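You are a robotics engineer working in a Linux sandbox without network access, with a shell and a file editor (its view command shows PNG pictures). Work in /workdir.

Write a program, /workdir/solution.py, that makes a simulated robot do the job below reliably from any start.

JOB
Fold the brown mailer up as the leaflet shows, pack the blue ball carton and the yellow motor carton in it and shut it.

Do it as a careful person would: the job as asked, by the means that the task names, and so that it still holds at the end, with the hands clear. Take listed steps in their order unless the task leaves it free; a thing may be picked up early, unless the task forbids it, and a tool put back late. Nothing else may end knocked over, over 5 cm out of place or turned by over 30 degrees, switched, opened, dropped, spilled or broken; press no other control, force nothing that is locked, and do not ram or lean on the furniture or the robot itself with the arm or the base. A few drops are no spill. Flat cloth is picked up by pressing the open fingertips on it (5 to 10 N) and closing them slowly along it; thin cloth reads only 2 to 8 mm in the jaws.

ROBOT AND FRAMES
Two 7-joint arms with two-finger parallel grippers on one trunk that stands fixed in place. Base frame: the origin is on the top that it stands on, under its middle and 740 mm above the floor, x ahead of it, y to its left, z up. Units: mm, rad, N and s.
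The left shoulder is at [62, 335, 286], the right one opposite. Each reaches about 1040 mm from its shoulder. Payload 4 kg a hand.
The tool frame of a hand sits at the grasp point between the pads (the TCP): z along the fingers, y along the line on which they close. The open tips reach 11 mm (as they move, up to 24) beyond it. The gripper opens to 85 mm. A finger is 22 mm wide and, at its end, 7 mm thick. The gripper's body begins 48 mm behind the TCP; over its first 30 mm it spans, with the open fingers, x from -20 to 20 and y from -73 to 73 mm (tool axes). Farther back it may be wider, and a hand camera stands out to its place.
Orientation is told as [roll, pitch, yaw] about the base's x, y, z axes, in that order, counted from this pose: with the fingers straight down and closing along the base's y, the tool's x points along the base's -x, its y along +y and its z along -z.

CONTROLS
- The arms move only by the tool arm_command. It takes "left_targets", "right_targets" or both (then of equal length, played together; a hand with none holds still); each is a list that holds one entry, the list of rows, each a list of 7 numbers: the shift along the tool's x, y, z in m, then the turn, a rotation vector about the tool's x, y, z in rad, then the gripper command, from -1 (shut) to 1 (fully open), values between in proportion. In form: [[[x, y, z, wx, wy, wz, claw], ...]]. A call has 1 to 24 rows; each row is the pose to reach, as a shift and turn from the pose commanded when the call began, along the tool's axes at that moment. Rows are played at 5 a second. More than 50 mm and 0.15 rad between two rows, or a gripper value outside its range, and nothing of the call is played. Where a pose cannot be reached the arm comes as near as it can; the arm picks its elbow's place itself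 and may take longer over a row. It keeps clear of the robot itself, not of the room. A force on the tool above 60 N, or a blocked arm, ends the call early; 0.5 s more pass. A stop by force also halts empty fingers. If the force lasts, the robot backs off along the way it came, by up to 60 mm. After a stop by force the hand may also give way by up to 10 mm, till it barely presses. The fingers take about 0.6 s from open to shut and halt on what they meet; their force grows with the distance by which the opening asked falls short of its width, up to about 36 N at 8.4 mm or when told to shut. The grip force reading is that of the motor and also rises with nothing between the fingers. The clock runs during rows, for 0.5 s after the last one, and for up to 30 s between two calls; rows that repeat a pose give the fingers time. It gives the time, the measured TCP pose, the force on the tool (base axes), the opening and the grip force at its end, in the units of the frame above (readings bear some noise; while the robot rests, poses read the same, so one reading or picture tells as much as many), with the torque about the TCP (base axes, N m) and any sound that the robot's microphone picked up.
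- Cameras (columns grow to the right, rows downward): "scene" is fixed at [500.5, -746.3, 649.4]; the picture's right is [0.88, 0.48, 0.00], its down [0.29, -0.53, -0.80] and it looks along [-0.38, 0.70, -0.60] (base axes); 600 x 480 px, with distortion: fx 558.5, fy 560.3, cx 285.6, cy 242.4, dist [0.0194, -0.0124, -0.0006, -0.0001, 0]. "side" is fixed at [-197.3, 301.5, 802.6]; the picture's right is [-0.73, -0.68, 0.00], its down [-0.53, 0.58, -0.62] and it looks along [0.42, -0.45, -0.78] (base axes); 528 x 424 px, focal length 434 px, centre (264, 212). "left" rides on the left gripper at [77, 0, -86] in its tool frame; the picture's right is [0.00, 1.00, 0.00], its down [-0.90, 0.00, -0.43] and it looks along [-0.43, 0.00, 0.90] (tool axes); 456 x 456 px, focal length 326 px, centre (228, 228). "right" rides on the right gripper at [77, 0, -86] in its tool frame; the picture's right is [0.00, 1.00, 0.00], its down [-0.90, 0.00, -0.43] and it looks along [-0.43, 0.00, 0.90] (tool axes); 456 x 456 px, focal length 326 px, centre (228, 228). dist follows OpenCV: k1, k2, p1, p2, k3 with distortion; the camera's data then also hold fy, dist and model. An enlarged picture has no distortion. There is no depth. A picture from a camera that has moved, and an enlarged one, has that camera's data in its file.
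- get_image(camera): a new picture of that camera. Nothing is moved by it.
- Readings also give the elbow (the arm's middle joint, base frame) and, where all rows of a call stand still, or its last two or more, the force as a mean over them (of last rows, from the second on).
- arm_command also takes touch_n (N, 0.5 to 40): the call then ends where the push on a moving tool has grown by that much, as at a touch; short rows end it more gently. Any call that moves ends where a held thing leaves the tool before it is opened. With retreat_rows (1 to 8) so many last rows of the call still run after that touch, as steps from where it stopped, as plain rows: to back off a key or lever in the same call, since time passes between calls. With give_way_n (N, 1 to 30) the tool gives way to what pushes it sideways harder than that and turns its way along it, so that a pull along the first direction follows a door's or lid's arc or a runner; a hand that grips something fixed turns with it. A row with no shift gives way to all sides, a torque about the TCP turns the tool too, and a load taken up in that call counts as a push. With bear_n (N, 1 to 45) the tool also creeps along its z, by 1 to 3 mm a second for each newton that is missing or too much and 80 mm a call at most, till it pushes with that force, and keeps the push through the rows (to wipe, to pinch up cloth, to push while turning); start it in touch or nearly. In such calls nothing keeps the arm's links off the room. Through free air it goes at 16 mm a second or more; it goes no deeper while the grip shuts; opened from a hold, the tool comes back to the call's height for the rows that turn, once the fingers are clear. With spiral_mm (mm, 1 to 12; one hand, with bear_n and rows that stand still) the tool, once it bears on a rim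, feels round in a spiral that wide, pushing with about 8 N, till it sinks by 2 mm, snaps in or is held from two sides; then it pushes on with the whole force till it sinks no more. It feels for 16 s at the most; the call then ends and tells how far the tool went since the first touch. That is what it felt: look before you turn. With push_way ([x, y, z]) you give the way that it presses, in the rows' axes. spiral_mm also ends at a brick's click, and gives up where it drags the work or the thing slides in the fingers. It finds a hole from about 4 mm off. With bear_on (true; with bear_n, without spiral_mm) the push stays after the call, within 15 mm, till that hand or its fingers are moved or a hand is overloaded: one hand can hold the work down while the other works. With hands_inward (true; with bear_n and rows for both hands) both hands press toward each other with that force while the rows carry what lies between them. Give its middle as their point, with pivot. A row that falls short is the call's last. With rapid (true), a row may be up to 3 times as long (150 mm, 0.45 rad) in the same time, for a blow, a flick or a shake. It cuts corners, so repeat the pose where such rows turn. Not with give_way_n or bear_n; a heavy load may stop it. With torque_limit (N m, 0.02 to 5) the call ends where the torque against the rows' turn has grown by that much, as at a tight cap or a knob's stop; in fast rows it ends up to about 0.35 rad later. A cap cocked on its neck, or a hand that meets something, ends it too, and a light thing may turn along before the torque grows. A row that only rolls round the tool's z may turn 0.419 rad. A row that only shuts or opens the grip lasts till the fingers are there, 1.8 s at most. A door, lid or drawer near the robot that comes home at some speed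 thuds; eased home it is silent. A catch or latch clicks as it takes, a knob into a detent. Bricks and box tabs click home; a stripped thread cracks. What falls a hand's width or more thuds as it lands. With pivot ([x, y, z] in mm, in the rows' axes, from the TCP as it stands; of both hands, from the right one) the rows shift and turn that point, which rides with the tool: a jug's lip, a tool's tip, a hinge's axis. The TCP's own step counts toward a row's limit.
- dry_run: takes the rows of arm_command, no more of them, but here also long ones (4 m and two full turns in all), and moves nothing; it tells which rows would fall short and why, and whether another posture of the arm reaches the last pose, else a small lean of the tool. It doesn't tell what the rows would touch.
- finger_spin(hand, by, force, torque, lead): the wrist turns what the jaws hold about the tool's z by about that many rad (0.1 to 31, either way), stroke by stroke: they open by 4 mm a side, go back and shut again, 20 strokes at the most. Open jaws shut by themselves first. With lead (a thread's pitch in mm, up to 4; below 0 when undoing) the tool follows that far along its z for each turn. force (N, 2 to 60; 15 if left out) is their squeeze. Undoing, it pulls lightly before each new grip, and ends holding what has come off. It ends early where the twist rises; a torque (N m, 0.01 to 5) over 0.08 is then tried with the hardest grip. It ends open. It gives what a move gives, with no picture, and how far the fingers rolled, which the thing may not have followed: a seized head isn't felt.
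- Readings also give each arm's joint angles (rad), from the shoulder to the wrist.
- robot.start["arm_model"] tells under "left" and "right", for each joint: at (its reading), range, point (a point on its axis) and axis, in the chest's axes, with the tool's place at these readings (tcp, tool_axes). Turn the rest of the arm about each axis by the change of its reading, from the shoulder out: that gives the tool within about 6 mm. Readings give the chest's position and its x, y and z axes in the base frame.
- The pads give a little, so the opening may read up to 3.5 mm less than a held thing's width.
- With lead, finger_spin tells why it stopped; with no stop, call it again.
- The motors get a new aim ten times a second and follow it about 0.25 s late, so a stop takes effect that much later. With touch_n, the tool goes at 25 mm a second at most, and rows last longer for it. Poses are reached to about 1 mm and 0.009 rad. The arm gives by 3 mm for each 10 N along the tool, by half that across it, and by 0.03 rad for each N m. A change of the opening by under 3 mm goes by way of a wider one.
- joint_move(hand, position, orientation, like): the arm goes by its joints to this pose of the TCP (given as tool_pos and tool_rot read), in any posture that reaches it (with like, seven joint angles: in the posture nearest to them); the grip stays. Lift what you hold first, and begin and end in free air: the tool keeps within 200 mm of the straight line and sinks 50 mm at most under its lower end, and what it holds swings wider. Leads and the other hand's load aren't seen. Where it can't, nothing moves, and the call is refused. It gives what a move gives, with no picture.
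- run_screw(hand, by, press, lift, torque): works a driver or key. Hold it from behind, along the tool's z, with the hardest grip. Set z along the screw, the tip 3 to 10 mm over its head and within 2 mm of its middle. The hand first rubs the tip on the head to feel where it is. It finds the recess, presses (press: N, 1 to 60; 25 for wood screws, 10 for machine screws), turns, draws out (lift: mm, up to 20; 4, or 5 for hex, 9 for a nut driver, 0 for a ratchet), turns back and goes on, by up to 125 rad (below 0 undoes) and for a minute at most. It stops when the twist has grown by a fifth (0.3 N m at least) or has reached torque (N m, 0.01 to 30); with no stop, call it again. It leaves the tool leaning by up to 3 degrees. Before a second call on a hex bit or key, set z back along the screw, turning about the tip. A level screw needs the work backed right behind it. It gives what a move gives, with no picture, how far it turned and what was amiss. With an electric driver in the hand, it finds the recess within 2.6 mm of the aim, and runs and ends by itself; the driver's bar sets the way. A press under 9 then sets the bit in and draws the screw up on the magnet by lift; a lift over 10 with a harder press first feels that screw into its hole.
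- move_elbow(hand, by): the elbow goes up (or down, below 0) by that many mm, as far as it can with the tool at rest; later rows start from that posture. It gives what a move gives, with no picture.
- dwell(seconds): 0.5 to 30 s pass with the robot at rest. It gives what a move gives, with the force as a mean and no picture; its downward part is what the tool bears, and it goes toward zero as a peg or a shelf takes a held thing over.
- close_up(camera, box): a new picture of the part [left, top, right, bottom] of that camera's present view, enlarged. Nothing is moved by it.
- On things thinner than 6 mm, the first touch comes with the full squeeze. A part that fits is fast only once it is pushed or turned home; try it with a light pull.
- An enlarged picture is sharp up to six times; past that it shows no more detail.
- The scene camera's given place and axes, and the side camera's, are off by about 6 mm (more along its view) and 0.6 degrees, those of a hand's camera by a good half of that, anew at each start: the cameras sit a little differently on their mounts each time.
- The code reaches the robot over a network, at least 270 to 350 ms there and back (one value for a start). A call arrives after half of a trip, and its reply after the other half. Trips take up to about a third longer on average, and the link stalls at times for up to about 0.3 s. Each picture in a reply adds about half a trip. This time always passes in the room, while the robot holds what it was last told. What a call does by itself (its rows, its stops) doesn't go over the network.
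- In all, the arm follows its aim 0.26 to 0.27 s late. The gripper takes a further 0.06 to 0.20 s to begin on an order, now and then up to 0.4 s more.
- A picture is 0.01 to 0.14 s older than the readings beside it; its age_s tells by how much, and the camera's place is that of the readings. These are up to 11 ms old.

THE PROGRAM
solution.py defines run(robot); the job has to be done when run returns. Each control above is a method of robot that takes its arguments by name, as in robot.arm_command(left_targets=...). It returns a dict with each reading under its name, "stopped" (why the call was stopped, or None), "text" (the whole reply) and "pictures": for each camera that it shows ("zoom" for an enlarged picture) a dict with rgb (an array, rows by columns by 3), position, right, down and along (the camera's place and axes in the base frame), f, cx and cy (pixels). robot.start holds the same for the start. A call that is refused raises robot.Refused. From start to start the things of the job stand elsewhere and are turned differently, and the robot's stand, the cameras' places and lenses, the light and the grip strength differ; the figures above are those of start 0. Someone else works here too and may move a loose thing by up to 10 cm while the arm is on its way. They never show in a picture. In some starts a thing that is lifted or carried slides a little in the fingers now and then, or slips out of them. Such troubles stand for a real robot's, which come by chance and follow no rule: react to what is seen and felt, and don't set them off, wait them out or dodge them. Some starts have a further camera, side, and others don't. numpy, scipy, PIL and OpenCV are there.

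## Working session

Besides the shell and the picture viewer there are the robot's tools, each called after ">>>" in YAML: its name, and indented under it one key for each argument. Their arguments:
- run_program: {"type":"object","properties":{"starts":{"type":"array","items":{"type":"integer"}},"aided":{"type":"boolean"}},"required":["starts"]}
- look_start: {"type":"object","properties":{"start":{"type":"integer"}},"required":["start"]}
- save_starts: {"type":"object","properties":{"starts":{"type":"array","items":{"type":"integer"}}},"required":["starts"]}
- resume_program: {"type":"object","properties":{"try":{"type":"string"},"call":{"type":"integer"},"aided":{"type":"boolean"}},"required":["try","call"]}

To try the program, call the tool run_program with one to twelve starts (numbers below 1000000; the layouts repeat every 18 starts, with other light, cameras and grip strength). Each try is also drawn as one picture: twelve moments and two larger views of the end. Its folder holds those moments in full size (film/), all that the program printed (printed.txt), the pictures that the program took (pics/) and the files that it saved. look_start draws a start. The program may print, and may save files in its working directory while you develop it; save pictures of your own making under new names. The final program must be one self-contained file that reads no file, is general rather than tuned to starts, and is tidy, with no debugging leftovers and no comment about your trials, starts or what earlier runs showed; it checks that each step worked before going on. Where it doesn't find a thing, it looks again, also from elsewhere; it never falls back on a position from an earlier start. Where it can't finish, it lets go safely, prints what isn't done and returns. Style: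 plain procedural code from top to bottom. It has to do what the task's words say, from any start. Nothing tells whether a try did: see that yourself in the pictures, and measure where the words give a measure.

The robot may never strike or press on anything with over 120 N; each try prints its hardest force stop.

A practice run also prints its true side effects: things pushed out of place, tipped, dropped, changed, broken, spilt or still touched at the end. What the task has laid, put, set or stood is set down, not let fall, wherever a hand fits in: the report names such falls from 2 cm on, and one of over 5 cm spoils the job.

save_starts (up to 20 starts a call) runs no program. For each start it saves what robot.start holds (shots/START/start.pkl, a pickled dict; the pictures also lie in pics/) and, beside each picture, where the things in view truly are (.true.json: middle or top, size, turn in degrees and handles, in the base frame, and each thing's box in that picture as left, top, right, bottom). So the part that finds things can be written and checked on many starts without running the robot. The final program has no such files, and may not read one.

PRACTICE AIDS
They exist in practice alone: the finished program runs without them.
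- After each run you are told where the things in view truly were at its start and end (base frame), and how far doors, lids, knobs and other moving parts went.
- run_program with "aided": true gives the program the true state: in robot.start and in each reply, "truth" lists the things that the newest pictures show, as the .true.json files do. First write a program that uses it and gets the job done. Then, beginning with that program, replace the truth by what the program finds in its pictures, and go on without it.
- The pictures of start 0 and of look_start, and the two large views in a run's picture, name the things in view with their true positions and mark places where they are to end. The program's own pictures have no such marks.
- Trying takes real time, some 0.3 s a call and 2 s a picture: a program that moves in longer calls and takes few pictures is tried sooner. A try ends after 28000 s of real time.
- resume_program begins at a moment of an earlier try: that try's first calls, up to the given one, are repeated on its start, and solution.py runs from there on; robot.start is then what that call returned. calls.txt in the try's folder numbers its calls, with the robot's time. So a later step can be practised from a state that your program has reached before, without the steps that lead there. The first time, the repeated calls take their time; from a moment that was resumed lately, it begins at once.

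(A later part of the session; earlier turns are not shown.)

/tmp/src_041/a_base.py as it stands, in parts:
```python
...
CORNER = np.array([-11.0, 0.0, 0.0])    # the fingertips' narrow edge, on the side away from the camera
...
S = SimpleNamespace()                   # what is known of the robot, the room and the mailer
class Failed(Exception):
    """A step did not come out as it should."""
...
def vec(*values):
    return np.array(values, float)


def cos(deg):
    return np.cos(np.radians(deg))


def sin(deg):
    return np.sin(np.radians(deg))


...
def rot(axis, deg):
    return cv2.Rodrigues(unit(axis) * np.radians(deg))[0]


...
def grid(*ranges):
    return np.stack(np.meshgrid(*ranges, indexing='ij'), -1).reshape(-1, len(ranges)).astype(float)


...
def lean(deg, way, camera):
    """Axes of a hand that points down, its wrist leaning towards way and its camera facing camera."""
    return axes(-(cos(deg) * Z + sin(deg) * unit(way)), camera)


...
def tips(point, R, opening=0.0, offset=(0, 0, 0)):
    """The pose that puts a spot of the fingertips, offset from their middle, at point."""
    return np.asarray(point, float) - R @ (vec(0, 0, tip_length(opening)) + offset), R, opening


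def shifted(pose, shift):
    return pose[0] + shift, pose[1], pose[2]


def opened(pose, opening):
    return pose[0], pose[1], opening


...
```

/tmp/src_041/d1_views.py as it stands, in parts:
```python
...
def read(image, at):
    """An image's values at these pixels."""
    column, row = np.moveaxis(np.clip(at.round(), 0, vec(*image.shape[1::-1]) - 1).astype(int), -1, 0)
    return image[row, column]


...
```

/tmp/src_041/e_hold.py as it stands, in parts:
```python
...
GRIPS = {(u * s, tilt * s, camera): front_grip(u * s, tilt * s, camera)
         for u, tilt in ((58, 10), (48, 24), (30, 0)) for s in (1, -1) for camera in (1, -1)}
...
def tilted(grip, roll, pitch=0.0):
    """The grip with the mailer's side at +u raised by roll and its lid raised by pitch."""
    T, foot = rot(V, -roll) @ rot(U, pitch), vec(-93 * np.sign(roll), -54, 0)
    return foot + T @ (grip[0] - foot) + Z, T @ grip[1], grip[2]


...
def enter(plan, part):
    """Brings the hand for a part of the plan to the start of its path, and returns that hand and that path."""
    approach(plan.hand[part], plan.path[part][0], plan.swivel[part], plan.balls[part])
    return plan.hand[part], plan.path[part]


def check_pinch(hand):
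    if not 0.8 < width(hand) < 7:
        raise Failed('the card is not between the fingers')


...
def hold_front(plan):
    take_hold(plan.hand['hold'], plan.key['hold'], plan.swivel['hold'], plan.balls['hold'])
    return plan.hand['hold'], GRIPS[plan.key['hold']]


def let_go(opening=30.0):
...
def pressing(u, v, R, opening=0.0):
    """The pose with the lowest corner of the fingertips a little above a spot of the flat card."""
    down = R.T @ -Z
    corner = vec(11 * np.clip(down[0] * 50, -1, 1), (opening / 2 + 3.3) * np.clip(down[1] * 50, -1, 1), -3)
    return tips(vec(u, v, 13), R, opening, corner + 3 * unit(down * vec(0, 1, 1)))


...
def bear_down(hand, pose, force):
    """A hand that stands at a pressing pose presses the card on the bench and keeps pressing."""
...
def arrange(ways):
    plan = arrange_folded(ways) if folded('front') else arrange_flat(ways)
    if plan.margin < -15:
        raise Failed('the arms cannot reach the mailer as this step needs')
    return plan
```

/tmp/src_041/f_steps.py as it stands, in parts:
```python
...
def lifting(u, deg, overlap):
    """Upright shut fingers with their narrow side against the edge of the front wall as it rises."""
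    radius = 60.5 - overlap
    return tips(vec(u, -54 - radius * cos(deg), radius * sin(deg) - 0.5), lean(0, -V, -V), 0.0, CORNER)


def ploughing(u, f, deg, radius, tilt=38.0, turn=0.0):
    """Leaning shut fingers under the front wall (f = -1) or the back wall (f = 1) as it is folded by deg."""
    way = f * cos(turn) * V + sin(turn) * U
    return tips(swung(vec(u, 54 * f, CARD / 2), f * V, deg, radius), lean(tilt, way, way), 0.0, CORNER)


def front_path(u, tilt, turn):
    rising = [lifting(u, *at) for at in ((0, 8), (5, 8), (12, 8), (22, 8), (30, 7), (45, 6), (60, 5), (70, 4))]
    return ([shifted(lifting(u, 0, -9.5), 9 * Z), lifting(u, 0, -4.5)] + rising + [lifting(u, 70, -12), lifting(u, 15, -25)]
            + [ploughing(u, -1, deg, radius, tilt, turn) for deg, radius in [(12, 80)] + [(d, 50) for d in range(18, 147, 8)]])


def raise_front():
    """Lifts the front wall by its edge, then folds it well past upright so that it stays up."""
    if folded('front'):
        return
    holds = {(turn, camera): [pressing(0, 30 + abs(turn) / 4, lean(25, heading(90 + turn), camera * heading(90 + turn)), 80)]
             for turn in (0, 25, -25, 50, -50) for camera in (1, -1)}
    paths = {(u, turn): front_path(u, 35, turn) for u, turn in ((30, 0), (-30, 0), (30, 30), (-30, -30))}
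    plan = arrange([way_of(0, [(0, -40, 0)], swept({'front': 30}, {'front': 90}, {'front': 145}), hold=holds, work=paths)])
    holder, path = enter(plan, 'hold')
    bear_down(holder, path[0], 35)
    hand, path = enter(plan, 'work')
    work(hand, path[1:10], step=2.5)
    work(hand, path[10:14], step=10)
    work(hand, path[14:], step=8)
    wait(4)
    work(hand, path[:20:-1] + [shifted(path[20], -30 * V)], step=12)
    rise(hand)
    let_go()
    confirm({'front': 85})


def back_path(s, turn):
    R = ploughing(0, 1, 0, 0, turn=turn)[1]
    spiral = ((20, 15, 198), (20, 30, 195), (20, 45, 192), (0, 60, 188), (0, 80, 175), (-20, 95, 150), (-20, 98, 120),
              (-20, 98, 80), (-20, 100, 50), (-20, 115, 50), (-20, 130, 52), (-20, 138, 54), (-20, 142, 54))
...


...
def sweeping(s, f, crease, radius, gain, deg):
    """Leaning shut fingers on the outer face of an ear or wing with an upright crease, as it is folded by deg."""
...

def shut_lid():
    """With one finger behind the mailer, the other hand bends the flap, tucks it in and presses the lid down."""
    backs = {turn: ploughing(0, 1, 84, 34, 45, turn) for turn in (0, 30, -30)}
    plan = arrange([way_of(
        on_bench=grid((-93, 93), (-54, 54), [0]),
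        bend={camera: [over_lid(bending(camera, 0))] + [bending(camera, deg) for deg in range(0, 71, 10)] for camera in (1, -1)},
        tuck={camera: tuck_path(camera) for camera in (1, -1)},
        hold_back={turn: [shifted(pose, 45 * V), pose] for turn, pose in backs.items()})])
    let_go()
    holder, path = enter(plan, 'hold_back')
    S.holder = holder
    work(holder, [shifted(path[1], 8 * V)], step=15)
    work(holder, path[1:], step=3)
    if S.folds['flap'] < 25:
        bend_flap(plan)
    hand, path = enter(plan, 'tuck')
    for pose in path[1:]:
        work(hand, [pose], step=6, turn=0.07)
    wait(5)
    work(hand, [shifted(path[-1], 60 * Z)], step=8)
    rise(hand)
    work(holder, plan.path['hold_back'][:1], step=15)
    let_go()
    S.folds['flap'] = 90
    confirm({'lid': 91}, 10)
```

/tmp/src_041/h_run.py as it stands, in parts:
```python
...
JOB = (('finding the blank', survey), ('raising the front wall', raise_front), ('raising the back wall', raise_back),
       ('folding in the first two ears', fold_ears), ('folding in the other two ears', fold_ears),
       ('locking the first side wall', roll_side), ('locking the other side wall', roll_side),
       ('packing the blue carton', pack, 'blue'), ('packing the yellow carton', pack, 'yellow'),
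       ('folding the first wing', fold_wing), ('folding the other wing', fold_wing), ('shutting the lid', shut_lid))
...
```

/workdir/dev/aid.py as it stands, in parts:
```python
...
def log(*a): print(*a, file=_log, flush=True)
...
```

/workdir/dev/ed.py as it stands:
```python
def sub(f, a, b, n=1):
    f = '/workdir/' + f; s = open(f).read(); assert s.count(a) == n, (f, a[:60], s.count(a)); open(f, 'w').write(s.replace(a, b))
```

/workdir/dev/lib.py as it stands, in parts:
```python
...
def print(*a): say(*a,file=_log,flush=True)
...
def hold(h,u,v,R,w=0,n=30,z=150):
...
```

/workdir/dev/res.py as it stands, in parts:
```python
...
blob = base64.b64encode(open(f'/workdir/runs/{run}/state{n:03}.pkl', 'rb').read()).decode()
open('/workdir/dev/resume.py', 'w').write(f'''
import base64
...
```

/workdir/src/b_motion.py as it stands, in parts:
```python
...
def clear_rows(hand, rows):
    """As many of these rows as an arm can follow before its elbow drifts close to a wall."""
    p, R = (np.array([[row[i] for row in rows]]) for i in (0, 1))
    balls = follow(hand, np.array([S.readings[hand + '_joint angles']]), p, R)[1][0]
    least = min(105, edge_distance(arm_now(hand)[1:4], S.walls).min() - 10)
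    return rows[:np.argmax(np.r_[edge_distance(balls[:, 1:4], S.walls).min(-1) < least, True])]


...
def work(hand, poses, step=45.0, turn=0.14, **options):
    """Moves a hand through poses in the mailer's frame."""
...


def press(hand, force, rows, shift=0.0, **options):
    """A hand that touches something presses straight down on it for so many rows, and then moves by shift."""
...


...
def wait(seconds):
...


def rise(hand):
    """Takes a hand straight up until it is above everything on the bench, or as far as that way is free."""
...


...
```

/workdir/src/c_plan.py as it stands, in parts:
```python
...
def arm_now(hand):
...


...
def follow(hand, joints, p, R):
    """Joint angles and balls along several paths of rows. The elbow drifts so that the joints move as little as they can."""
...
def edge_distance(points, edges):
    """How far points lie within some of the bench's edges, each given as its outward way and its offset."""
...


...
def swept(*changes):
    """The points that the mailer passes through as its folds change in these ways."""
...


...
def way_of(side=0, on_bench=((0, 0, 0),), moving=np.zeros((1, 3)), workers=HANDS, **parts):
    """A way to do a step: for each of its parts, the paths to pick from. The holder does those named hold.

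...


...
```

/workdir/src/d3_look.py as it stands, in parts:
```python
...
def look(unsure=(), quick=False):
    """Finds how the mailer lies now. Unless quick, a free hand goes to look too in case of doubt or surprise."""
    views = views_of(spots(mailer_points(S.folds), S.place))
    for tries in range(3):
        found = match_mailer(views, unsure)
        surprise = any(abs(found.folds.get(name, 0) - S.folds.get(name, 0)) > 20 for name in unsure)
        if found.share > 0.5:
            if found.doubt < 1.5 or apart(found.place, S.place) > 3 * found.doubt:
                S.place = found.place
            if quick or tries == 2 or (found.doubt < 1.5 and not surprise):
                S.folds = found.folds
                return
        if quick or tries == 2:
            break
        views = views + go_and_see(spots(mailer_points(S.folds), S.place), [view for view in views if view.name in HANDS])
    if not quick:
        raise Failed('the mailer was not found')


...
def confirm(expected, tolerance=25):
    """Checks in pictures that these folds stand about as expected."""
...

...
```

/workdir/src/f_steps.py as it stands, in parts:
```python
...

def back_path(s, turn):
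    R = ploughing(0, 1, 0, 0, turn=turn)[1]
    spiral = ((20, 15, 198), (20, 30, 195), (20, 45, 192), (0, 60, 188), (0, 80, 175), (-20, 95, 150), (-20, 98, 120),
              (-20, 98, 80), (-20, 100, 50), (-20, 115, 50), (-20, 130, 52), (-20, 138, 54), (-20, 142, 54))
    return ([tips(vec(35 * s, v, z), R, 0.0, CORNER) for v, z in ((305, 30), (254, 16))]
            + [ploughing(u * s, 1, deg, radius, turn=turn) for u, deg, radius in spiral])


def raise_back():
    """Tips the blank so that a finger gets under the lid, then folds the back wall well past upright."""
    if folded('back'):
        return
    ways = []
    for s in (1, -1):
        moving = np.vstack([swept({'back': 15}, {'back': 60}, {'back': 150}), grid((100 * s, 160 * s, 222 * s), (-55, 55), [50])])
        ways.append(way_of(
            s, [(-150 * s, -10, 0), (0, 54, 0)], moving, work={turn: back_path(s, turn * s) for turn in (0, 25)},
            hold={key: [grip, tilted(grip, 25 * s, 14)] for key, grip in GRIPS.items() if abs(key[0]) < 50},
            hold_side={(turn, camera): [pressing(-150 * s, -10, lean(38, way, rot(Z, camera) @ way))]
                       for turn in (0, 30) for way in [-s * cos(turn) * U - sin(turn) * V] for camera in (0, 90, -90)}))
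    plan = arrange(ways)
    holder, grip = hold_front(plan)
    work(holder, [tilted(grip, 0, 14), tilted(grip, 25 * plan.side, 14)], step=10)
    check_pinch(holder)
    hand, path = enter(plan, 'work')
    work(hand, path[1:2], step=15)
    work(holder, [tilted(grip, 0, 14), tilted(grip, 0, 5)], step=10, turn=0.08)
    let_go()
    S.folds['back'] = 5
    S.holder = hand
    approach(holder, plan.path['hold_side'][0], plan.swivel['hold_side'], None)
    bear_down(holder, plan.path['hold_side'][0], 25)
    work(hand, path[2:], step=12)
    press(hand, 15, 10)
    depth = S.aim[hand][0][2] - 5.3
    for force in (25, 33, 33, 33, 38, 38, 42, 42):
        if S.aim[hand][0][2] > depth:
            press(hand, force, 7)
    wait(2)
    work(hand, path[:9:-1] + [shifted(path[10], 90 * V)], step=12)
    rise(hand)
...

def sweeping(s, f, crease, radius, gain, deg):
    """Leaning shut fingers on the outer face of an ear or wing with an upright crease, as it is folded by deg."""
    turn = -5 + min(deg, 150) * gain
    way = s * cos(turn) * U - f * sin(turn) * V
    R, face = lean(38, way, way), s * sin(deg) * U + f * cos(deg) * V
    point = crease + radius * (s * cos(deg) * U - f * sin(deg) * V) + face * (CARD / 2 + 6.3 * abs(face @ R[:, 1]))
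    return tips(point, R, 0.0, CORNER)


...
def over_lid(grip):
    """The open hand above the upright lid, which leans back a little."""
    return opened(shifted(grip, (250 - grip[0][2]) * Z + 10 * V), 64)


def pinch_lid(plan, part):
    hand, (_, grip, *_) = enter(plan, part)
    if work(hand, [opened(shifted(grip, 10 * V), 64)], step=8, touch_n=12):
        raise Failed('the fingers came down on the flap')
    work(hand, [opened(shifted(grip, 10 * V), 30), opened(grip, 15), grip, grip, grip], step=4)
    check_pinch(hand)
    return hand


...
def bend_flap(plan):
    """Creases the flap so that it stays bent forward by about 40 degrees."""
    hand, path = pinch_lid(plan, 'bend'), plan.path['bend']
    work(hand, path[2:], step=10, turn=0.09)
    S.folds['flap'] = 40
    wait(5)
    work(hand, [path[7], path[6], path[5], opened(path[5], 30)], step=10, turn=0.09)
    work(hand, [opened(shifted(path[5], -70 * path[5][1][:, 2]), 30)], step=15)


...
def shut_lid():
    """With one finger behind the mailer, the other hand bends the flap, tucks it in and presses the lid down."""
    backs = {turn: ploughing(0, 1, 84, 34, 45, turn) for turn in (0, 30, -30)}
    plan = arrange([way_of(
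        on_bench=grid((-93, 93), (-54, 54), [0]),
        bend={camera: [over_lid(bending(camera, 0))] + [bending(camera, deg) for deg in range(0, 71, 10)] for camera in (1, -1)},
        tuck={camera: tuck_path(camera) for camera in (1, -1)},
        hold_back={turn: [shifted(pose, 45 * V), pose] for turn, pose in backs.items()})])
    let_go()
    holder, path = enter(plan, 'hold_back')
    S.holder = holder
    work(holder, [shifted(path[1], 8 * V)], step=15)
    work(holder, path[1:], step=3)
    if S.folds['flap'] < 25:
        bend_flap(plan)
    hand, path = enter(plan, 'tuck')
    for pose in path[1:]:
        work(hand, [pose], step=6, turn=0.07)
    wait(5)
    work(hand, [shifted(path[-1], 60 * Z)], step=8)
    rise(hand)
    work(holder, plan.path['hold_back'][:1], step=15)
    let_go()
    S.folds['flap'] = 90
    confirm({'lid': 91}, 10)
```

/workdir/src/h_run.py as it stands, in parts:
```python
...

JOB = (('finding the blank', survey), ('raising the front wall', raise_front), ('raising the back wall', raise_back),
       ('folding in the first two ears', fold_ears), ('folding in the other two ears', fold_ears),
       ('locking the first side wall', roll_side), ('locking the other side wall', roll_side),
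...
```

```bash
cd /workdir && cat > /tmp/e2.py <<'E'
import sys; sys.path.insert(0, '/workdir/dev')
from ed import sub
C, B, F, D, E_, H = 'src/c_plan.py', 'src/b_motion.py', 'src/f_steps.py', 'src/d3_look.py', 'src/e_hold.py', 'src/h_run.py'
sub(B, '''    p, R = (np.array([[row[i] for row in rows]]) for i in (0, 1))
    balls = follow(hand, np.array([S.readings[hand + '_joint angles']]), p, R)[1][0]
    least = min(105, edge_distance(arm_now(hand)[1:4], S.walls).min() - 10)
    return rows[:np.argmax(np.r_[edge_distance(balls[:, 1:4], S.walls).min(-1) < least, True])]
''', '''    p, R = (np.array([[row[i] for row in [S.aim[hand]] + rows]]) for i in (0, 1))
    balls = follow(hand, np.array([S.readings[hand + '_joint angles']]), p, R)[1][0]
    room = edge_distance(balls[:, 1:4], S.walls).min(-1)
    return rows[:np.argmax(np.r_[room[1:] < min(105, room[0] - 3), True])]
''')
s = open(F).read(); a = s.index('def back_path('); b = s.index('def sweeping(')
open(F, 'w').write(s[:a] + '''def back_path(s, turn):
    R = ploughing(0, 1, 0, 0, turn=turn)[1]
    spiral = ((20, 15, 198), (20, 30, 195), (20, 45, 192), (0, 60, 188), (0, 80, 175), (-20, 95, 150), (-20, 98, 120),
              (-20, 98, 80), (-20, 100, 50), (-20, 115, 50), (-20, 130, 52), (-20, 138, 54), (-20, 142, 54))
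    return ([tips(vec(22 * s, v, z), R, 0.0, CORNER) for v, z in ((305, 30), (254, 16))]
            + [ploughing(u * s, 1, deg, radius, turn=turn) for u, deg, radius in spiral])


def back_way(s, **parts):
    """The way to fold the back wall while the other hand presses on a side wall, with any further parts."""
    moving = np.vstack([swept({'back': 15}, {'back': 60}, {'back': 150}), grid((100 * s, 160 * s, 222 * s), (-55, 55), [50])])
    holds = {(turn, camera): [pressing(-150 * s, -10, lean(38, way, rot(Z, camera) @ way))]
             for turn in (0, 30) for way in [-s * cos(turn) * U - sin(turn) * V] for camera in (0, 90, -90)}
    return way_of(s, [(-150 * s, -10, 0), (0, 54, 0)], moving, work={turn: back_path(s, turn * s) for turn in (0, 25)},
                  hold_side=holds, **parts)


def lift_lid():
    """Tips the blank so that a finger gets under the lid, and creases the back wall so that the lid stays off the bench."""
    if S.folds['back'] > 20:
        return
    plan = arrange([back_way(s, hold={key: [grip, tilted(grip, 0, 14), tilted(grip, 25 * s, 14)]
                                      for key, grip in GRIPS.items() if abs(key[0]) < 40}) for s in (1, -1)])
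    holder, grip = hold_front(plan)
    work(holder, plan.path['hold'][1:], step=10)
    check_pinch(holder)
    hand, path = enter(plan, 'work')
    work(hand, path[1:2], step=15)
    astride = pressing(plan.key['hold'][0], -37, grip[1], 50)
    work(holder, [tilted(grip, 0, 14), grip, opened(grip, 14), astride], step=10, turn=0.08)
    bear_down(holder, astride, 18)
    work(hand, path[2:7], step=12)
    wait(2)
    work(hand, [path[5], path[4], path[3], shifted(path[3], 70 * V)], step=20)
    rise(hand)
    let_go()
    confirm({'back': 45})


def raise_back():
    """Folds the back wall well past upright, once more if it does not then stay upright."""
    for _ in range(3):
        if S.folds['back'] > 85:
            return
        plan = arrange([back_way(s) for s in (1, -1)])
        let_go()
        holder, path = enter(plan, 'hold_side')
        bear_down(holder, path[0], 25)
        hand, path = enter(plan, 'work')
        work(hand, path[2:], step=12)
        press(hand, 15, 10)
        depth = S.aim[hand][0][2] - 5.3
        for force in (25, 33, 33, 33, 38, 38, 42, 42):
            if S.aim[hand][0][2] > depth:
                press(hand, force, 7)
        wait(2)
        work(hand, path[:9:-1] + [shifted(path[10], 90 * V)], step=12)
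        rise(hand)
        let_go()
        S.folds.update({('back ear', 1): -18, ('back ear', -1): -18})
        confirm({'back': 86, 'front': 72})


''' + s[b:])
sub(H, "('raising the back wall', raise_back),", "\n       ('lifting the lid', lift_lid), ('raising the back wall', raise_back),")
sub(H, "raise_front), \n", "raise_front),\n")
sub(F, '''    """The open hand above the upright lid, which leans back a little."""
    return opened(shifted(grip, (250 - grip[0][2]) * Z + 10 * V), 64)
''', '''    """The open hand above the upright lid."""
    return opened(shifted(grip, (250 - grip[0][2]) * Z), 85)
''')
sub(F, '''    if work(hand, [opened(shifted(grip, 10 * V), 64)], step=8, touch_n=12):
        raise Failed('the fingers came down on the flap')
    work(hand, [opened(shifted(grip, 10 * V), 30), opened(grip, 15), grip, grip, grip], step=4)
''', '''    if work(hand, [opened(grip, 85)], step=8, touch_n=12):
        raise Failed('the fingers came down on the flap')
    work(hand, [opened(grip, opening) for opening in (70, 55, 40, 28, 16, 8, 0, 0, 0)])
''')
sub(F, '''    work(hand, path[2:], step=10, turn=0.09)
    S.folds['flap'] = 40
    wait(5)
''', '''    S.folds['flap'] = 15
    work(hand, path[2:], step=10, turn=0.09)
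    wait(5)
    check_pinch(hand)
    S.folds['flap'] = 40
''')
sub(F, "    if S.folds['flap'] < 25:\n", "    if S.folds['flap'] < 34:\n")
E
python3 /tmp/e2.py; grep -h "raise_back" runs/041*/log.txt | grep "^  choose\|^==" | head -3; grep -h "hold_side" runs/04[01]*/log.txt runs/039*/log.txt | grep -o "'hold': ([^)]*)" | sort | uniq -c; grep -h "== raise_back" runs/041*/log.txt | cut -c1-150; for r in 36 37 38 39 41 44 46 48 49 51 52; do awk '/== raise_back/{print prev} /^  look0/{prev=$0}' runs/041_start$r/log.txt | cut -c1-150; done
```

```text
== raise_back rt=704 front=72 back=92 +be=-25 -be=-25 @313,-320,152
== raise_back rt=716 front=82 back=81 @325,-129,-174
== raise_back rt=659 front=65 back=94 +be=-32 -be=-32 @251,76,-50
      6 'hold': (-30, 0, 1)
      3 'hold': (-48, -24, -1)
      9 'hold': (-48, -24, 1)
      4 'hold': (30, 0, -1)
      6 'hold': (30, 0, 1)
      8 'hold': (48, 24, -1)
     28 'hold': (48, 24, 1)
== raise_back rt=704 front=72 back=92 +be=-25 -be=-25 @313,-320,152
== raise_back rt=716 front=82 back=81 @325,-129,-174
== raise_back rt=659 front=65 back=94 +be=-32 -be=-32 @251,76,-50
== raise_back rt=700 front=69 back=93 +be=-27 -be=-27 @320,-85,-163
== raise_back rt=972 front=65 back=96 +be=-36 +o=-2 -be=-36 @301,77,-19
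== raise_back rt=576 front=73 back=92 +be=-24 -be=-24 @324,-339,147
== raise_back rt=523 front=65 back=95 +be=-34 -be=-34 @330,157,-3
== raise_back rt=793 front=64 back=15 lid=90 flap=-10 +w=-17 -w=-18 @-64,-182,154
== raise_back rt=609 front=82 back=80 @314,-110,-170
== raise_back rt=820 front=66 back=93 +be=-30 -be=-30 @285,-108,-165
== raise_back rt=727 front=65 back=96 +be=-36 -be=-36 @340,149,-16
== raise_back rt=621 front=81 back=82 @337,-129,-177
  look012 ['sc', 'si', 'le', 'ri'] 433/437 doubt 0.5 0.5s [-0.2  0.2  0.2] {}
  look010 ['sc', 'si', 'le', 'ri'] 300/306 doubt 0.6 1.3s [0.5 1.9 0. ] {'+be': '-7/-1'}
  look012 ['sc', 'si', 'le', 'ri'] 298/312 doubt 0.6 0.5s [ 0.4 -0.7 -0.3] {'-be': '-18/-32'}
  look013 ['sc', 'si', 'le', 'ri'] 343/356 doubt 0.5 0.5s [-0.4  0.2 -0. ] {}
  look018 ['sc', 'si', 'le', 'ri'] 463/478 doubt 0.4 0.6s [-0.5  1.  -0.3] {'+be': '-25/-36'}
  look006 ['sc', 'si', 'le', 'ri'] 371/375 doubt 0.4 0.5s [ 0.9 -0.   0.1] {}
  look006 ['sc', 'si', 'le', 'ri'] 469/490 doubt 0.5 0.6s [-0.5 -1.  -0.2] {'+be': '-18/-34'}
  look007 ['sc', 'si', 'le', 'ri'] 385/386 doubt 0.5 0.6s [-0.7  1.5 -0. ] {}
  look014 ['sc', 'si', 'le', 'ri'] 498/514 doubt 0.4 0.6s [-0.2  1.9  0.7] {}
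  look014 ['sc', 'si', 'le', 'ri'] 325/341 doubt 0.4 0.5s [1.2 1.  0.1] {'+be': '-20/-36'}
  look007 ['sc', 'si', 'le', 'ri'] 355/397 doubt 0.5 0.5s [-0.3 -0.3 -0.1] {'+be': '-18/-1', '-be': '-18/-1'}
```

```bash
cd /workdir && cat > /tmp/e3.py <<'E'
import sys; sys.path.insert(0, '/workdir/dev')
from ed import sub
F = 'src/f_steps.py'
sub(F, '''def lift_lid():''', '''def tipping(key, s):
    """From a pinch on the front wall a hand tips the blank, lays it down again and opens to press on the base."""
    (u, tilt, camera), grip = key, GRIPS[key]
    return [grip, tilted(grip, 0, 14), tilted(grip, 25 * s, 14), tilted(grip, 0, 14), grip, opened(grip, 14),
            pressing(u, -37, lean(tilt / 2, U, camera * U), 50)]


def lift_lid():''')
sub(F, '''    plan = arrange([back_way(s, hold={key: [grip, tilted(grip, 0, 14), tilted(grip, 25 * s, 14)]
                                      for key, grip in GRIPS.items() if abs(key[0]) < 40}) for s in (1, -1)])
    holder, grip = hold_front(plan)
    work(holder, plan.path['hold'][1:], step=10)
''', '''    plan = arrange([back_way(s, hold={key: tipping(key, s) for key in GRIPS if abs(key[0]) < 50}) for s in (1, -1)])
    (holder, _), hold = hold_front(plan), plan.path['hold']
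    work(holder, hold[1:3], step=10)
''')
sub(F, '''    astride = pressing(plan.key['hold'][0], -37, grip[1], 50)
    work(holder, [tilted(grip, 0, 14), grip, opened(grip, 14), astride], step=10, turn=0.08)
    bear_down(holder, astride, 18)
''', '''    work(holder, hold[3:], step=10, turn=0.08)
    bear_down(holder, hold[-1], 18)
''')
sub(F, "S.folds['back'] > 85", "S.folds['back'] > 87")
sub(F, "{('back ear', 1): -18, ('back ear', -1): -18}", "{('back ear', 1): -25, ('back ear', -1): -25}")
sub(F, "confirm({'back': 86, 'front': 72})", "confirm({'back': 88, 'front': 70})")
E
python3 /tmp/e3.py; for r in runs/039_start* runs/041_start*; do echo $(basename $r) $(grep "arm_c raise_front [lr] " $r/log.txt | head -2 | sed -E 's/^#[0-9]+ \S+ arm_c raise_front //; s/ w[0-9.]+ q\[[^]]*\]//; s/@.*//; s/ +/ /g') $(grep -m1 -B3 "arm_c raise_front [lr] " $r/log.txt | grep -o "look0.*" | grep -o "s \[.*\] {" ); done | cut -c1-200
```

```text
039_start22 r tip[ 32 -116 31] F[ -2.2 -10.8 2.1] front=31 r tip[ 32 -89 56] F[-2.1 -8.2 8.5] front=66
039_start24 r tip[ 30 -117 30] F[ -1.6 -16.6 4.1] front=30 r tip[ 30 -88 55] F[-1.8 -6.7 10.5] front=69
039_start25 l tip[ 31 -116 32] F[ 2. -10.6 1.6] front=32 l tip[ 30 -88 54] F[-0.8 -3.5 2.5] front=69
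039_start27 l tip[ 29 -116 31] F[ 1.7 -9.9 0.5] front=28 l tip[ 29 -91 55] F[ 1.9 -7.8 6.2] front=61
039_start28 l tip[ 30 -115 33] F[ 2.2 -10.3 0.9] front=32 l tip[ 30 -88 57] F[ 2.9 -5.9 5.4] front=66
039_start29 r tip[ -32 -118 30] F[ 1.7 -11.4 0.5] front=29 r tip[-32 -90 56] F[ 1.7 -7.3 7. ] front=65
039_start30 r tip[ 30 -117 30] F[ -2.2 -11.3 1.5] front=30 r tip[ 30 -90 56] F[-2.7 -7.9 7.7] front=66
039_start31 r tip[ 32 -115 32] F[ 0.8 -15.3 5.4] front=32 r tip[ 29 -84 52] F[-0. -3.3 -0.8] front=70
039_start32 r tip[ 32 -117 32] F[ -1. -11.6 1.4] front=31 r tip[ 32 -91 56] F[ 0.8 -8.2 8.1] front=65
039_start33 r tip[ -31 -117 30] F[ 3.7 -12.9 1.6] front=30 r tip[-31 -87 53] F[-1.8 -4.5 0.2] front=69
039_start35 l tip[ 30 -117 30] F[-0.4 -9.3 -0.7] front=30 l tip[ 30 -90 56] F[ 1. -6. 2.6] front=64
041_start36 r tip[ 32 -125 6] F[ 0.9 -0.4 0.5] r tip[ 31 -116 32] F[ -1.4 -11.6 2.1] front=32
041_start37 r tip[ 31 -117 31] F[ -1. -10.8 1.5] front=30 r tip[ 31 -88 57] F[-1.4 -7. 7.4] front=66
041_start38 l tip[ 29 -117 30] F[-0. -9.8 -0.3] front=27 l tip[ 29 -85 52] F[0.7 0.3 0.1] front=8
041_start39 r tip[ 30 -114 29] F[0.1 1.4 2.1] front=8 r tip[ 29 -84 53] F[-0.9 0.5 0.5] front=6
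041_start41 l tip[ 29 -118 30] F[-0.1 -8.8 0.6] front=28 l tip[ 28 -91 56] F[ 0.4 -7.5 7. ] front=63
041_start44 r tip[ 31 -117 30] F[ -2.5 -10.2 1.3] front=30 r tip[ 32 -88 55] F[-1.1 -6.5 4.6] front=68
041_start46 l tip[ 32 -117 30] F[ 2.9 -10.8 0.8] front=29 l tip[ 31 -88 57] F[ 0.3 -6.3 6.7] front=66
041_start47 r tip[ -31 -117 32] F[ 2.4 -10.6 0.7] front=32 r tip[-32 -90 55] F[-0.8 -6.1 4.7] front=67
041_start48 r tip[ 30 -117 32] F[ -0. -10.9 1.6] front=31 r tip[ 31 -90 56] F[-2.1 -7.1 7.9] front=64
041_start49 r tip[ 31 -117 31] F[ -2.7 -16.9 4.8] front=31 r tip[ 31 -88 57] F[-0.9 -8.2 8.5] front=68
041_start51 r tip[ -31 -118 30] F[ 3.4 -13.1 2.4] front=30 r tip[-32 -88 55] F[-0.8 -5.7 5.1] front=69
041_start52 l tip[ 31 -116 32] F[ 0.9 -9.8 1. ] front=31 l tip[ 30 -90 56] F[ 1.8 -6.4 5.4] front=65
```

```bash
cd /workdir && grep -B9 -A3 -m1 "arm_c raise_front [lr] " runs/041_start36/log.txt | sed -E 's/ q\[[^]]*\]//; s/ +/ /g' | cut -c1-330; grep -B5 -m1 "arm_c raise_front [lr] " runs/041_start39/log.txt | sed -E 's/ q\[[^]]*\]//; s/ +/ /g' | cut -c1-200
```

```text
 detour left [ 0.6 0.4 -0. 1.3 0. 1.4 2.5] [ 1. 0.3 -0.1 1.5 0.2 1.2 2.3] [ 1.5 0.4 -0. 1.5 0.4 1.1 1.9] [322. -68. 335.]
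#37 168/94 joint enter>approach>swing_to l tip[154 -29 325] F[0.4 0. 0.3] w85.1 @229,-193,63 
#38 171/96 joint enter>approach>swing_to l tip[ 0 21 290] F[-0.6 1.2 0.2] w85.1 @229,-193,63 
 look002 ['sc', 'si', 'le'] 237/252 doubt 0.6 0.1s [-0.9 -0.3 -0.1] {}
#42 182/100 arm_c raise_front>enter>approach l tip[ 0 20 16] F[ 0.3 -0.1 0.4] w80.5 @229,-193,63 
#43 186/103 arm_c raise_front>bear_down>touch_card l tip[ 0 20 8] F[ 0.2 -0.4 0.5] w80.5 @229,-193,63 stopped in row 8 (left hand): the force on the tool changed by as much as was asked; the c 
#44 191/105 arm_c raise_front>bear_down>press l tip[-1 20 7] F[ 4.1 4. 34.5] w83.5 @229,-193,63 
#45 203/109 joint enter>approach>swing_to r tip[ 30 -135 289] F[-0.5 -0.1 0.8] w85.2 @229,-193,63 
#46 211/112 arm_c raise_front>enter>approach r tip[ 30 -135 7] F[ 0.2 1. -0.6] w0.1 @229,-193,63 
#47 224/115 arm_c raise_front r tip[ 32 -125 6] F[ 0.9 -0.4 0.5] w0.1 @224,-192,64 stopped in row 15 (left hand): the force on the tool passed its limit at 60 N (the reading ['stops so far: 1, the hardest at 60 N']
!! back_off Blocked('the right hand did not get through (stopped in row 15 (left hand): the force on the tool passed its limit at 60 N (the readings are from after the stop); the commanded pose is now the measured one)')
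#48 229/117 arm_c back_off>back_off r tip[ 32 -124 57] F[-0.3 -0.3 -1. ] w0.1 @224,-192,64 ['stops so far: 1, the hardest at 60 N']
#49 233/119 arm_c back_off>back_off>rise r tip[ 30 -124 278] F[ 0.7 0.2 -0.4] w0.1 @224,-192,64 ['stops so far: 1, the hardest at 60 N']
#41 163/89 arm_c raise_front>enter>approach l tip[-6 23 17] F[-0.2 0.9 0.2] w80.3 @236,-146,106 
#42 167/91 arm_c raise_front>bear_down>touch_card l tip[-4 26 8] F[-0.6 0.7 0.9] w80.3 @236,-146,106 stopped in row 8 (left hand): the force on the tool changed by as much as was asked; the c 
#43 174/94 arm_c raise_front>bear_down>press l tip[-6 26 7] F[ 4.2 -2.7 33.8] w86.1 @236,-146,106 
#44 181/96 joint enter>approach>swing_to r tip[ 30 -135 289] F[0.8 0.1 0.3] w85.0 @236,-146,106 
#45 193/100 arm_c raise_front>enter>approach r tip[ 30 -138 9] F[-0.1 -0.8 1.1] w0.0 @236,-146,106 
#46 212/106 arm_c raise_front r tip[ 30 -114 29] F[0.1 1.4 2.1] w0.0 front=8 @235,-147,107 
```

```bash
cd /workdir && cat > /tmp/e4.py <<'E'
import sys; sys.path.insert(0, '/workdir/dev')
from ed import sub
F, D, H = 'src/f_steps.py', 'src/d3_look.py', 'src/h_run.py'
sub(F, "((0, 8), (5, 8), (12, 8), (22, 8), (30, 7), (45, 6), (60, 5), (70, 4))", "((-0.7, 9.5), (5, 9.5), (12, 9.5), (22, 9), (30, 8.5), (45, 7), (60, 5.5), (70, 4))")
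sub(F, "lifting(u, 0, -4.5)]", "lifting(u, -0.7, -4.5)]")
sub(F, "bear_down(holder, path[0], 35)", "bear_down(holder, path[0], 33)")
# the last check
sub(F, '''def shut_lid():
    """With one finger behind the mailer, the other hand bends the flap, tucks it in and presses the lid down."""
''', '''def shut_lid():
    """With one finger behind the mailer, the other hand bends the flap, tucks it in and presses the lid down."""
    if S.folds['lid'] > 84 and S.folds['flap'] > 70:
        return
''')
E
python3 /tmp/e4.py; sed -n '/^def look/,/^def find_carton/p' src/d3_look.py >/dev/null; sh dev/build.sh dev/aid.py && (time python3 dev/t3.py 0 1 2 3 4 5 6 7 8 > /tmp/t3a.txt 2>&1 & time python3 dev/t3.py 9 10 11 12 13 14 15 16 17 > /tmp/t3b.txt 2>&1; wait); cut -c1-420 /tmp/t3a.txt /tmp/t3b.txt
```

```text
0 survey [45]raise_f [37 @319,-163,-177]lift_li [37]raise_b [45 @319,-163,138]fold_ea [33 @319,-43,48]fold_ea [38 @259,-133,153]roll_si [39 @319,-253,93]roll_si [45]pack [45]pack [45]fold_wi [41 @319,-253,63]fold_wi [39 @229,-193,-177]shut_li The mailer is folded, packed and shut.
    837 33
1 survey [45]raise_f [38 @246,-104,-129]lift_li [38]raise_b [45 @246,-104,156]fold_ea [43 @336,-134,66]fold_ea [38 @276,-194,141]roll_si [38 @306,-224,81]roll_si [45]pack [45]pack [45 @306,-224,66]fold_wi [45 @306,-224,96]fold_wi [34 @246,-194,171]shut_li The mailer is folded, packed and shut.
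    849 35
2 survey [45]raise_f [41 @339,141,-5]lift_li [41]raise_b [35 @279,141,25]fold_ea [41 @249,141,-140]fold_ea [21]roll_si [35 @249,171,10]roll_si [45]pack [45]pack [37 @279,141,25]fold_wi [41 @309,141,115]fold_wi [38 @249,171,10]shut_li The mailer is folded, packed and shut.
    825 29
3 survey [45]raise_f [36 @326,-176,-179]lift_li [36]raise_b [45 @326,-176,136]fold_ea [35 @176,-146,-14]fold_ea [37 @266,-86,-59]roll_si [35 @236,-146,166]roll_si [45]pack [45]pack [35 @236,-116,166]fold_wi [39 @266,-116,61]fold_wi [45 @236,-176,-179]shut_li The mailer is folded, packed and shut.
    858 32
4 survey [37]raise_f [45 @253,-62,-153]lift_li [45]raise_b [41 @253,-62,162]fold_ea [35 @253,-62,-33]fold_ea [38 @283,-92,-63]roll_si [40 @253,-92,162]roll_si [45]pack [45]pack [41]fold_wi [45 @253,-92,57]fold_wi [45 @343,28,162]shut_li The mailer is folded, packed and shut.
    812 34
5 survey [45]raise_f [38 @320,151,-6]lift_li [38]raise_b [42 @320,151,39]fold_ea [40 @200,151,-156]fold_ea [43 @260,151,24]roll_si [38 @320,151,99]roll_si [45]pack [45]pack [41 @320,151,114]fold_wi [45 @320,151,69]fold_wi [38 @230,181,-6]shut_li The mailer is folded, packed and shut.
    868 34
6 survey [36 @237,-169,37]raise_f [37 @267,-109,-158]lift_li [37]raise_b [41 @267,-109,157]fold_ea [38 @267,-109,-38]fold_ea [32 @267,-109,-53]roll_si [42 @267,-109,157]roll_si [45]pack [45]pack [41]fold_wi [45 @267,-109,52]fold_wi [35 @297,-49,172]shut_li The mailer is folded, packed and shut.
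    829 37
7 survey [45]raise_f [41 @295,-69,-159]lift_li [41]raise_b [35 @265,-39,-144]fold_ea [41 @265,21,-39]fold_ea [36 @265,-99,-54]roll_si [36 @295,81,-114]roll_si [41 @295,51,-114]pack [41 @295,51,-99]pack [38 @295,51,-129]fold_wi [41 @265,51,-39]fold_wi [37 @235,171,6]shut_li The mailer is folded, packed and shut.
    896 38
8 survey [45]raise_f [39 @320,-347,145]lift_li [39]raise_b [41 @320,-317,115]fold_ea [36 @320,-17,40]fold_ea [41 @290,-107,-65]roll_si [37 @200,-167,-170]roll_si [29]pack [41 @200,-167,175]pack [43 @200,-137,145]fold_wi [41 @320,-137,70]fold_wi [41 @230,-167,175]shut_li The mailer is folded, packed and shut.
    874 40
9 survey [41 @161,146,51]raise_f [24 @251,86,-24]lift_li [24]raise_b [42 @251,86,21]fold_ea [43 @281,-4,126]fold_ea [30 @221,-154,156]roll_si [45 @251,-334,96]roll_si [35 @251,-274,126]pack [45]pack [35 @251,-244,111]fold_wi [43 @281,-214,66]fold_wi [33 @191,206,-24]shut_li The mailer is folded, packed and shut.
    904 37
10 survey [45]raise_f [45 @275,103,-47]lift_li [45]raise_b [45 @305,13,-47]fold_ea [38 @305,13,-137]fold_ea [38 @305,103,-107]roll_si [40 @305,-47,-47]roll_si [45]pack [45]pack [41]fold_wi [36 @275,-137,-107]fold_wi [38 @275,-167,-167]shut_li The mailer is folded, packed and shut.
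    850 33
11 survey [29 @-61,-185,-93]raise_f [10 @299,391,51]lift_li [10]raise_b [42 @179,241,51]fold_ea [26 @269,-299,126]fold_ea [30 @287,-317,117]roll_si [45 @317,-347,117]roll_si [36 @287,-347,117]pack [25]pack [45 @287,-257,102]fold_wi [35 @257,-317,-63]fold_wi [39 @227,-197,177]shut_li The mailer is folded, packed and shut.
    979 93
12 survey [45]raise_f [40 @313,-412,129]lift_li [40]raise_b [43 @313,-382,99]fold_ea [32 @253,-52,-36]fold_ea [31 @253,-112,-51]roll_si [41 @313,-82,99]roll_si [45]pack [38]pack [45 @313,-112,114]fold_wi [41 @313,-112,54]fold_wi [36 @193,-202,-156]shut_li The mailer is folded, packed and shut.
    832 44
13 survey [35 @227,-169,42]raise_f [38 @287,-79,-153]lift_li [38]raise_b [40 @257,-79,162]fold_ea [41 @227,-139,-33]fold_ea [23]roll_si [36 @197,-169,-168]roll_si [45]pack [42]pack [41 @227,-169,-138]fold_wi [36 @227,-199,-33]fold_wi [31 @197,-79,-63]shut_li The mailer is folded, packed and shut.
    862 38
14 survey [43]raise_f [39 @308,-383,141]lift_li [39]raise_b [37 @308,-353,111]fold_ea [41 @338,-323,66]fold_ea [38 @308,-323,111]roll_si [41 @308,-323,81]roll_si [45]pack [45]pack [45]fold_wi [39 @308,-263,66]fold_wi [34 @248,-443,6]shut_li The mailer is folded, packed and shut.
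    822 34
15 survey [28 @-51,-184,-92]raise_f [37 @309,122,-11]lift_li [38]raise_b [37 @309,122,64]fold_ea [36 @159,152,-161]fold_ea [37 @309,332,-101]roll_si [23]roll_si [36 @339,272,-71]pack [45]pack [41 @249,302,-56]fold_wi [35 @279,302,-116]fold_wi [39 @309,332,169]shut_li The mailer is folded, packed and shut.
    981 62
16 survey [45]raise_f [38 @363,-153,-178]lift_li [38]raise_b [41 @363,-153,137]fold_ea [41 @363,-153,62]fold_ea [38 @363,-183,92]roll_si [45]roll_si [45]pack [45]pack [35]fold_wi [41 @363,-183,77]fold_wi [38 @273,-183,167]shut_li The mailer is folded, packed and shut.
    795 30
17 survey [45]raise_f [36 @267,-172,-32]lift_li [36]raise_b [41 @267,-172,-47]fold_ea [37 @357,-352,-92]fold_ea [42 @357,-352,-62]roll_si [27]roll_si [45 @357,-292,-92]pack [35 @357,-292,-107]pack [37 @357,-322,-107]fold_wi [36 @357,-262,-77]fold_wi [37 @327,-142,-92]shut_li The mailer is folded, packed and shut.
    867 43
real	5m12.314s
user	5m3.680s
sys	0m2.001s

real	6m55.260s
user	11m49.765s
sys	0m4.083s
```

```bash
cd /workdir && cat > /tmp/q32.py <<'E'
import re, glob, collections
for f in sorted(glob.glob('/workdir/runs/041*/log.txt') + glob.glob('/workdir/runs/039*/log.txt')):
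    out = []
    for l in open(f):
        m = re.match(r'  look(\d+) \[(.*?)\] (\d+)/(\d+) doubt (\S+)', l)
        if m:
            s = int(m[3]) / (int(m[4]) + 5)
            if s < 0.76: out.append(f"{int(m[1])}:{m[3]}/{m[4]}={s:.2f}")
    print(f.split('/')[-2], ' '.join(out[:14]))
E
python3 /tmp/q32.py
```

```text
039_start22 
039_start24 10:156/241=0.63 11:137/243=0.55 13:299/413=0.72
039_start25 
039_start27 8:297/420=0.70 9:180/325=0.55 10:116/184=0.61
039_start28 
039_start29 12:117/159=0.71 13:289/386=0.74 14:236/328=0.71 16:170/236=0.71 17:182/253=0.71 18:88/134=0.63 19:171/227=0.74
039_start30 
039_start31 
039_start32 9:223/336=0.65
039_start33 
039_start35 10:160/263=0.60 11:265/392=0.67
041_start36 
041_start37 
041_start38 
041_start39 
041_start41 
041_start44 
041_start46 
041_start47 14:224/347=0.64 15:143/211=0.66 16:88/122=0.69 17:148/251=0.58 18:139/254=0.54 19:140/242=0.57 20:222/326=0.67 21:130/243=0.52 22:211/355=0.59 23:281/470=0.59 24:154/264=0.57 25:301/409=0.73 26:366/494=0.73 27:173/241=0.70
041_start48 
041_start49 38:107/139=0.74 66:247/324=0.75 73:239/319=0.74 80:243/316=0.76
041_start51 26:145/195=0.72 43:167/221=0.74
041_start52 
```

```bash
cd /workdir && cat > /tmp/e5.py <<'E'
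import sys; sys.path.insert(0, '/workdir/dev')
from ed import sub
D = 'src/d3_look.py'
sub(D, "        surprise = any(abs(", "        surprise = found.share < 0.7 or any(abs(")
sub(D, "        if found.share > 0.5:\n            if found.doubt", "        if found.share > (0.5 if quick else 0.6):\n            if found.doubt")
sub(D, "raise Failed('the mailer was not found')", "raise Failed('the mailer was not found, or does not look as it should')")
E
python3 /tmp/e5.py; sh dev/build.sh dev/aid.py
```

```text
(no output)
```

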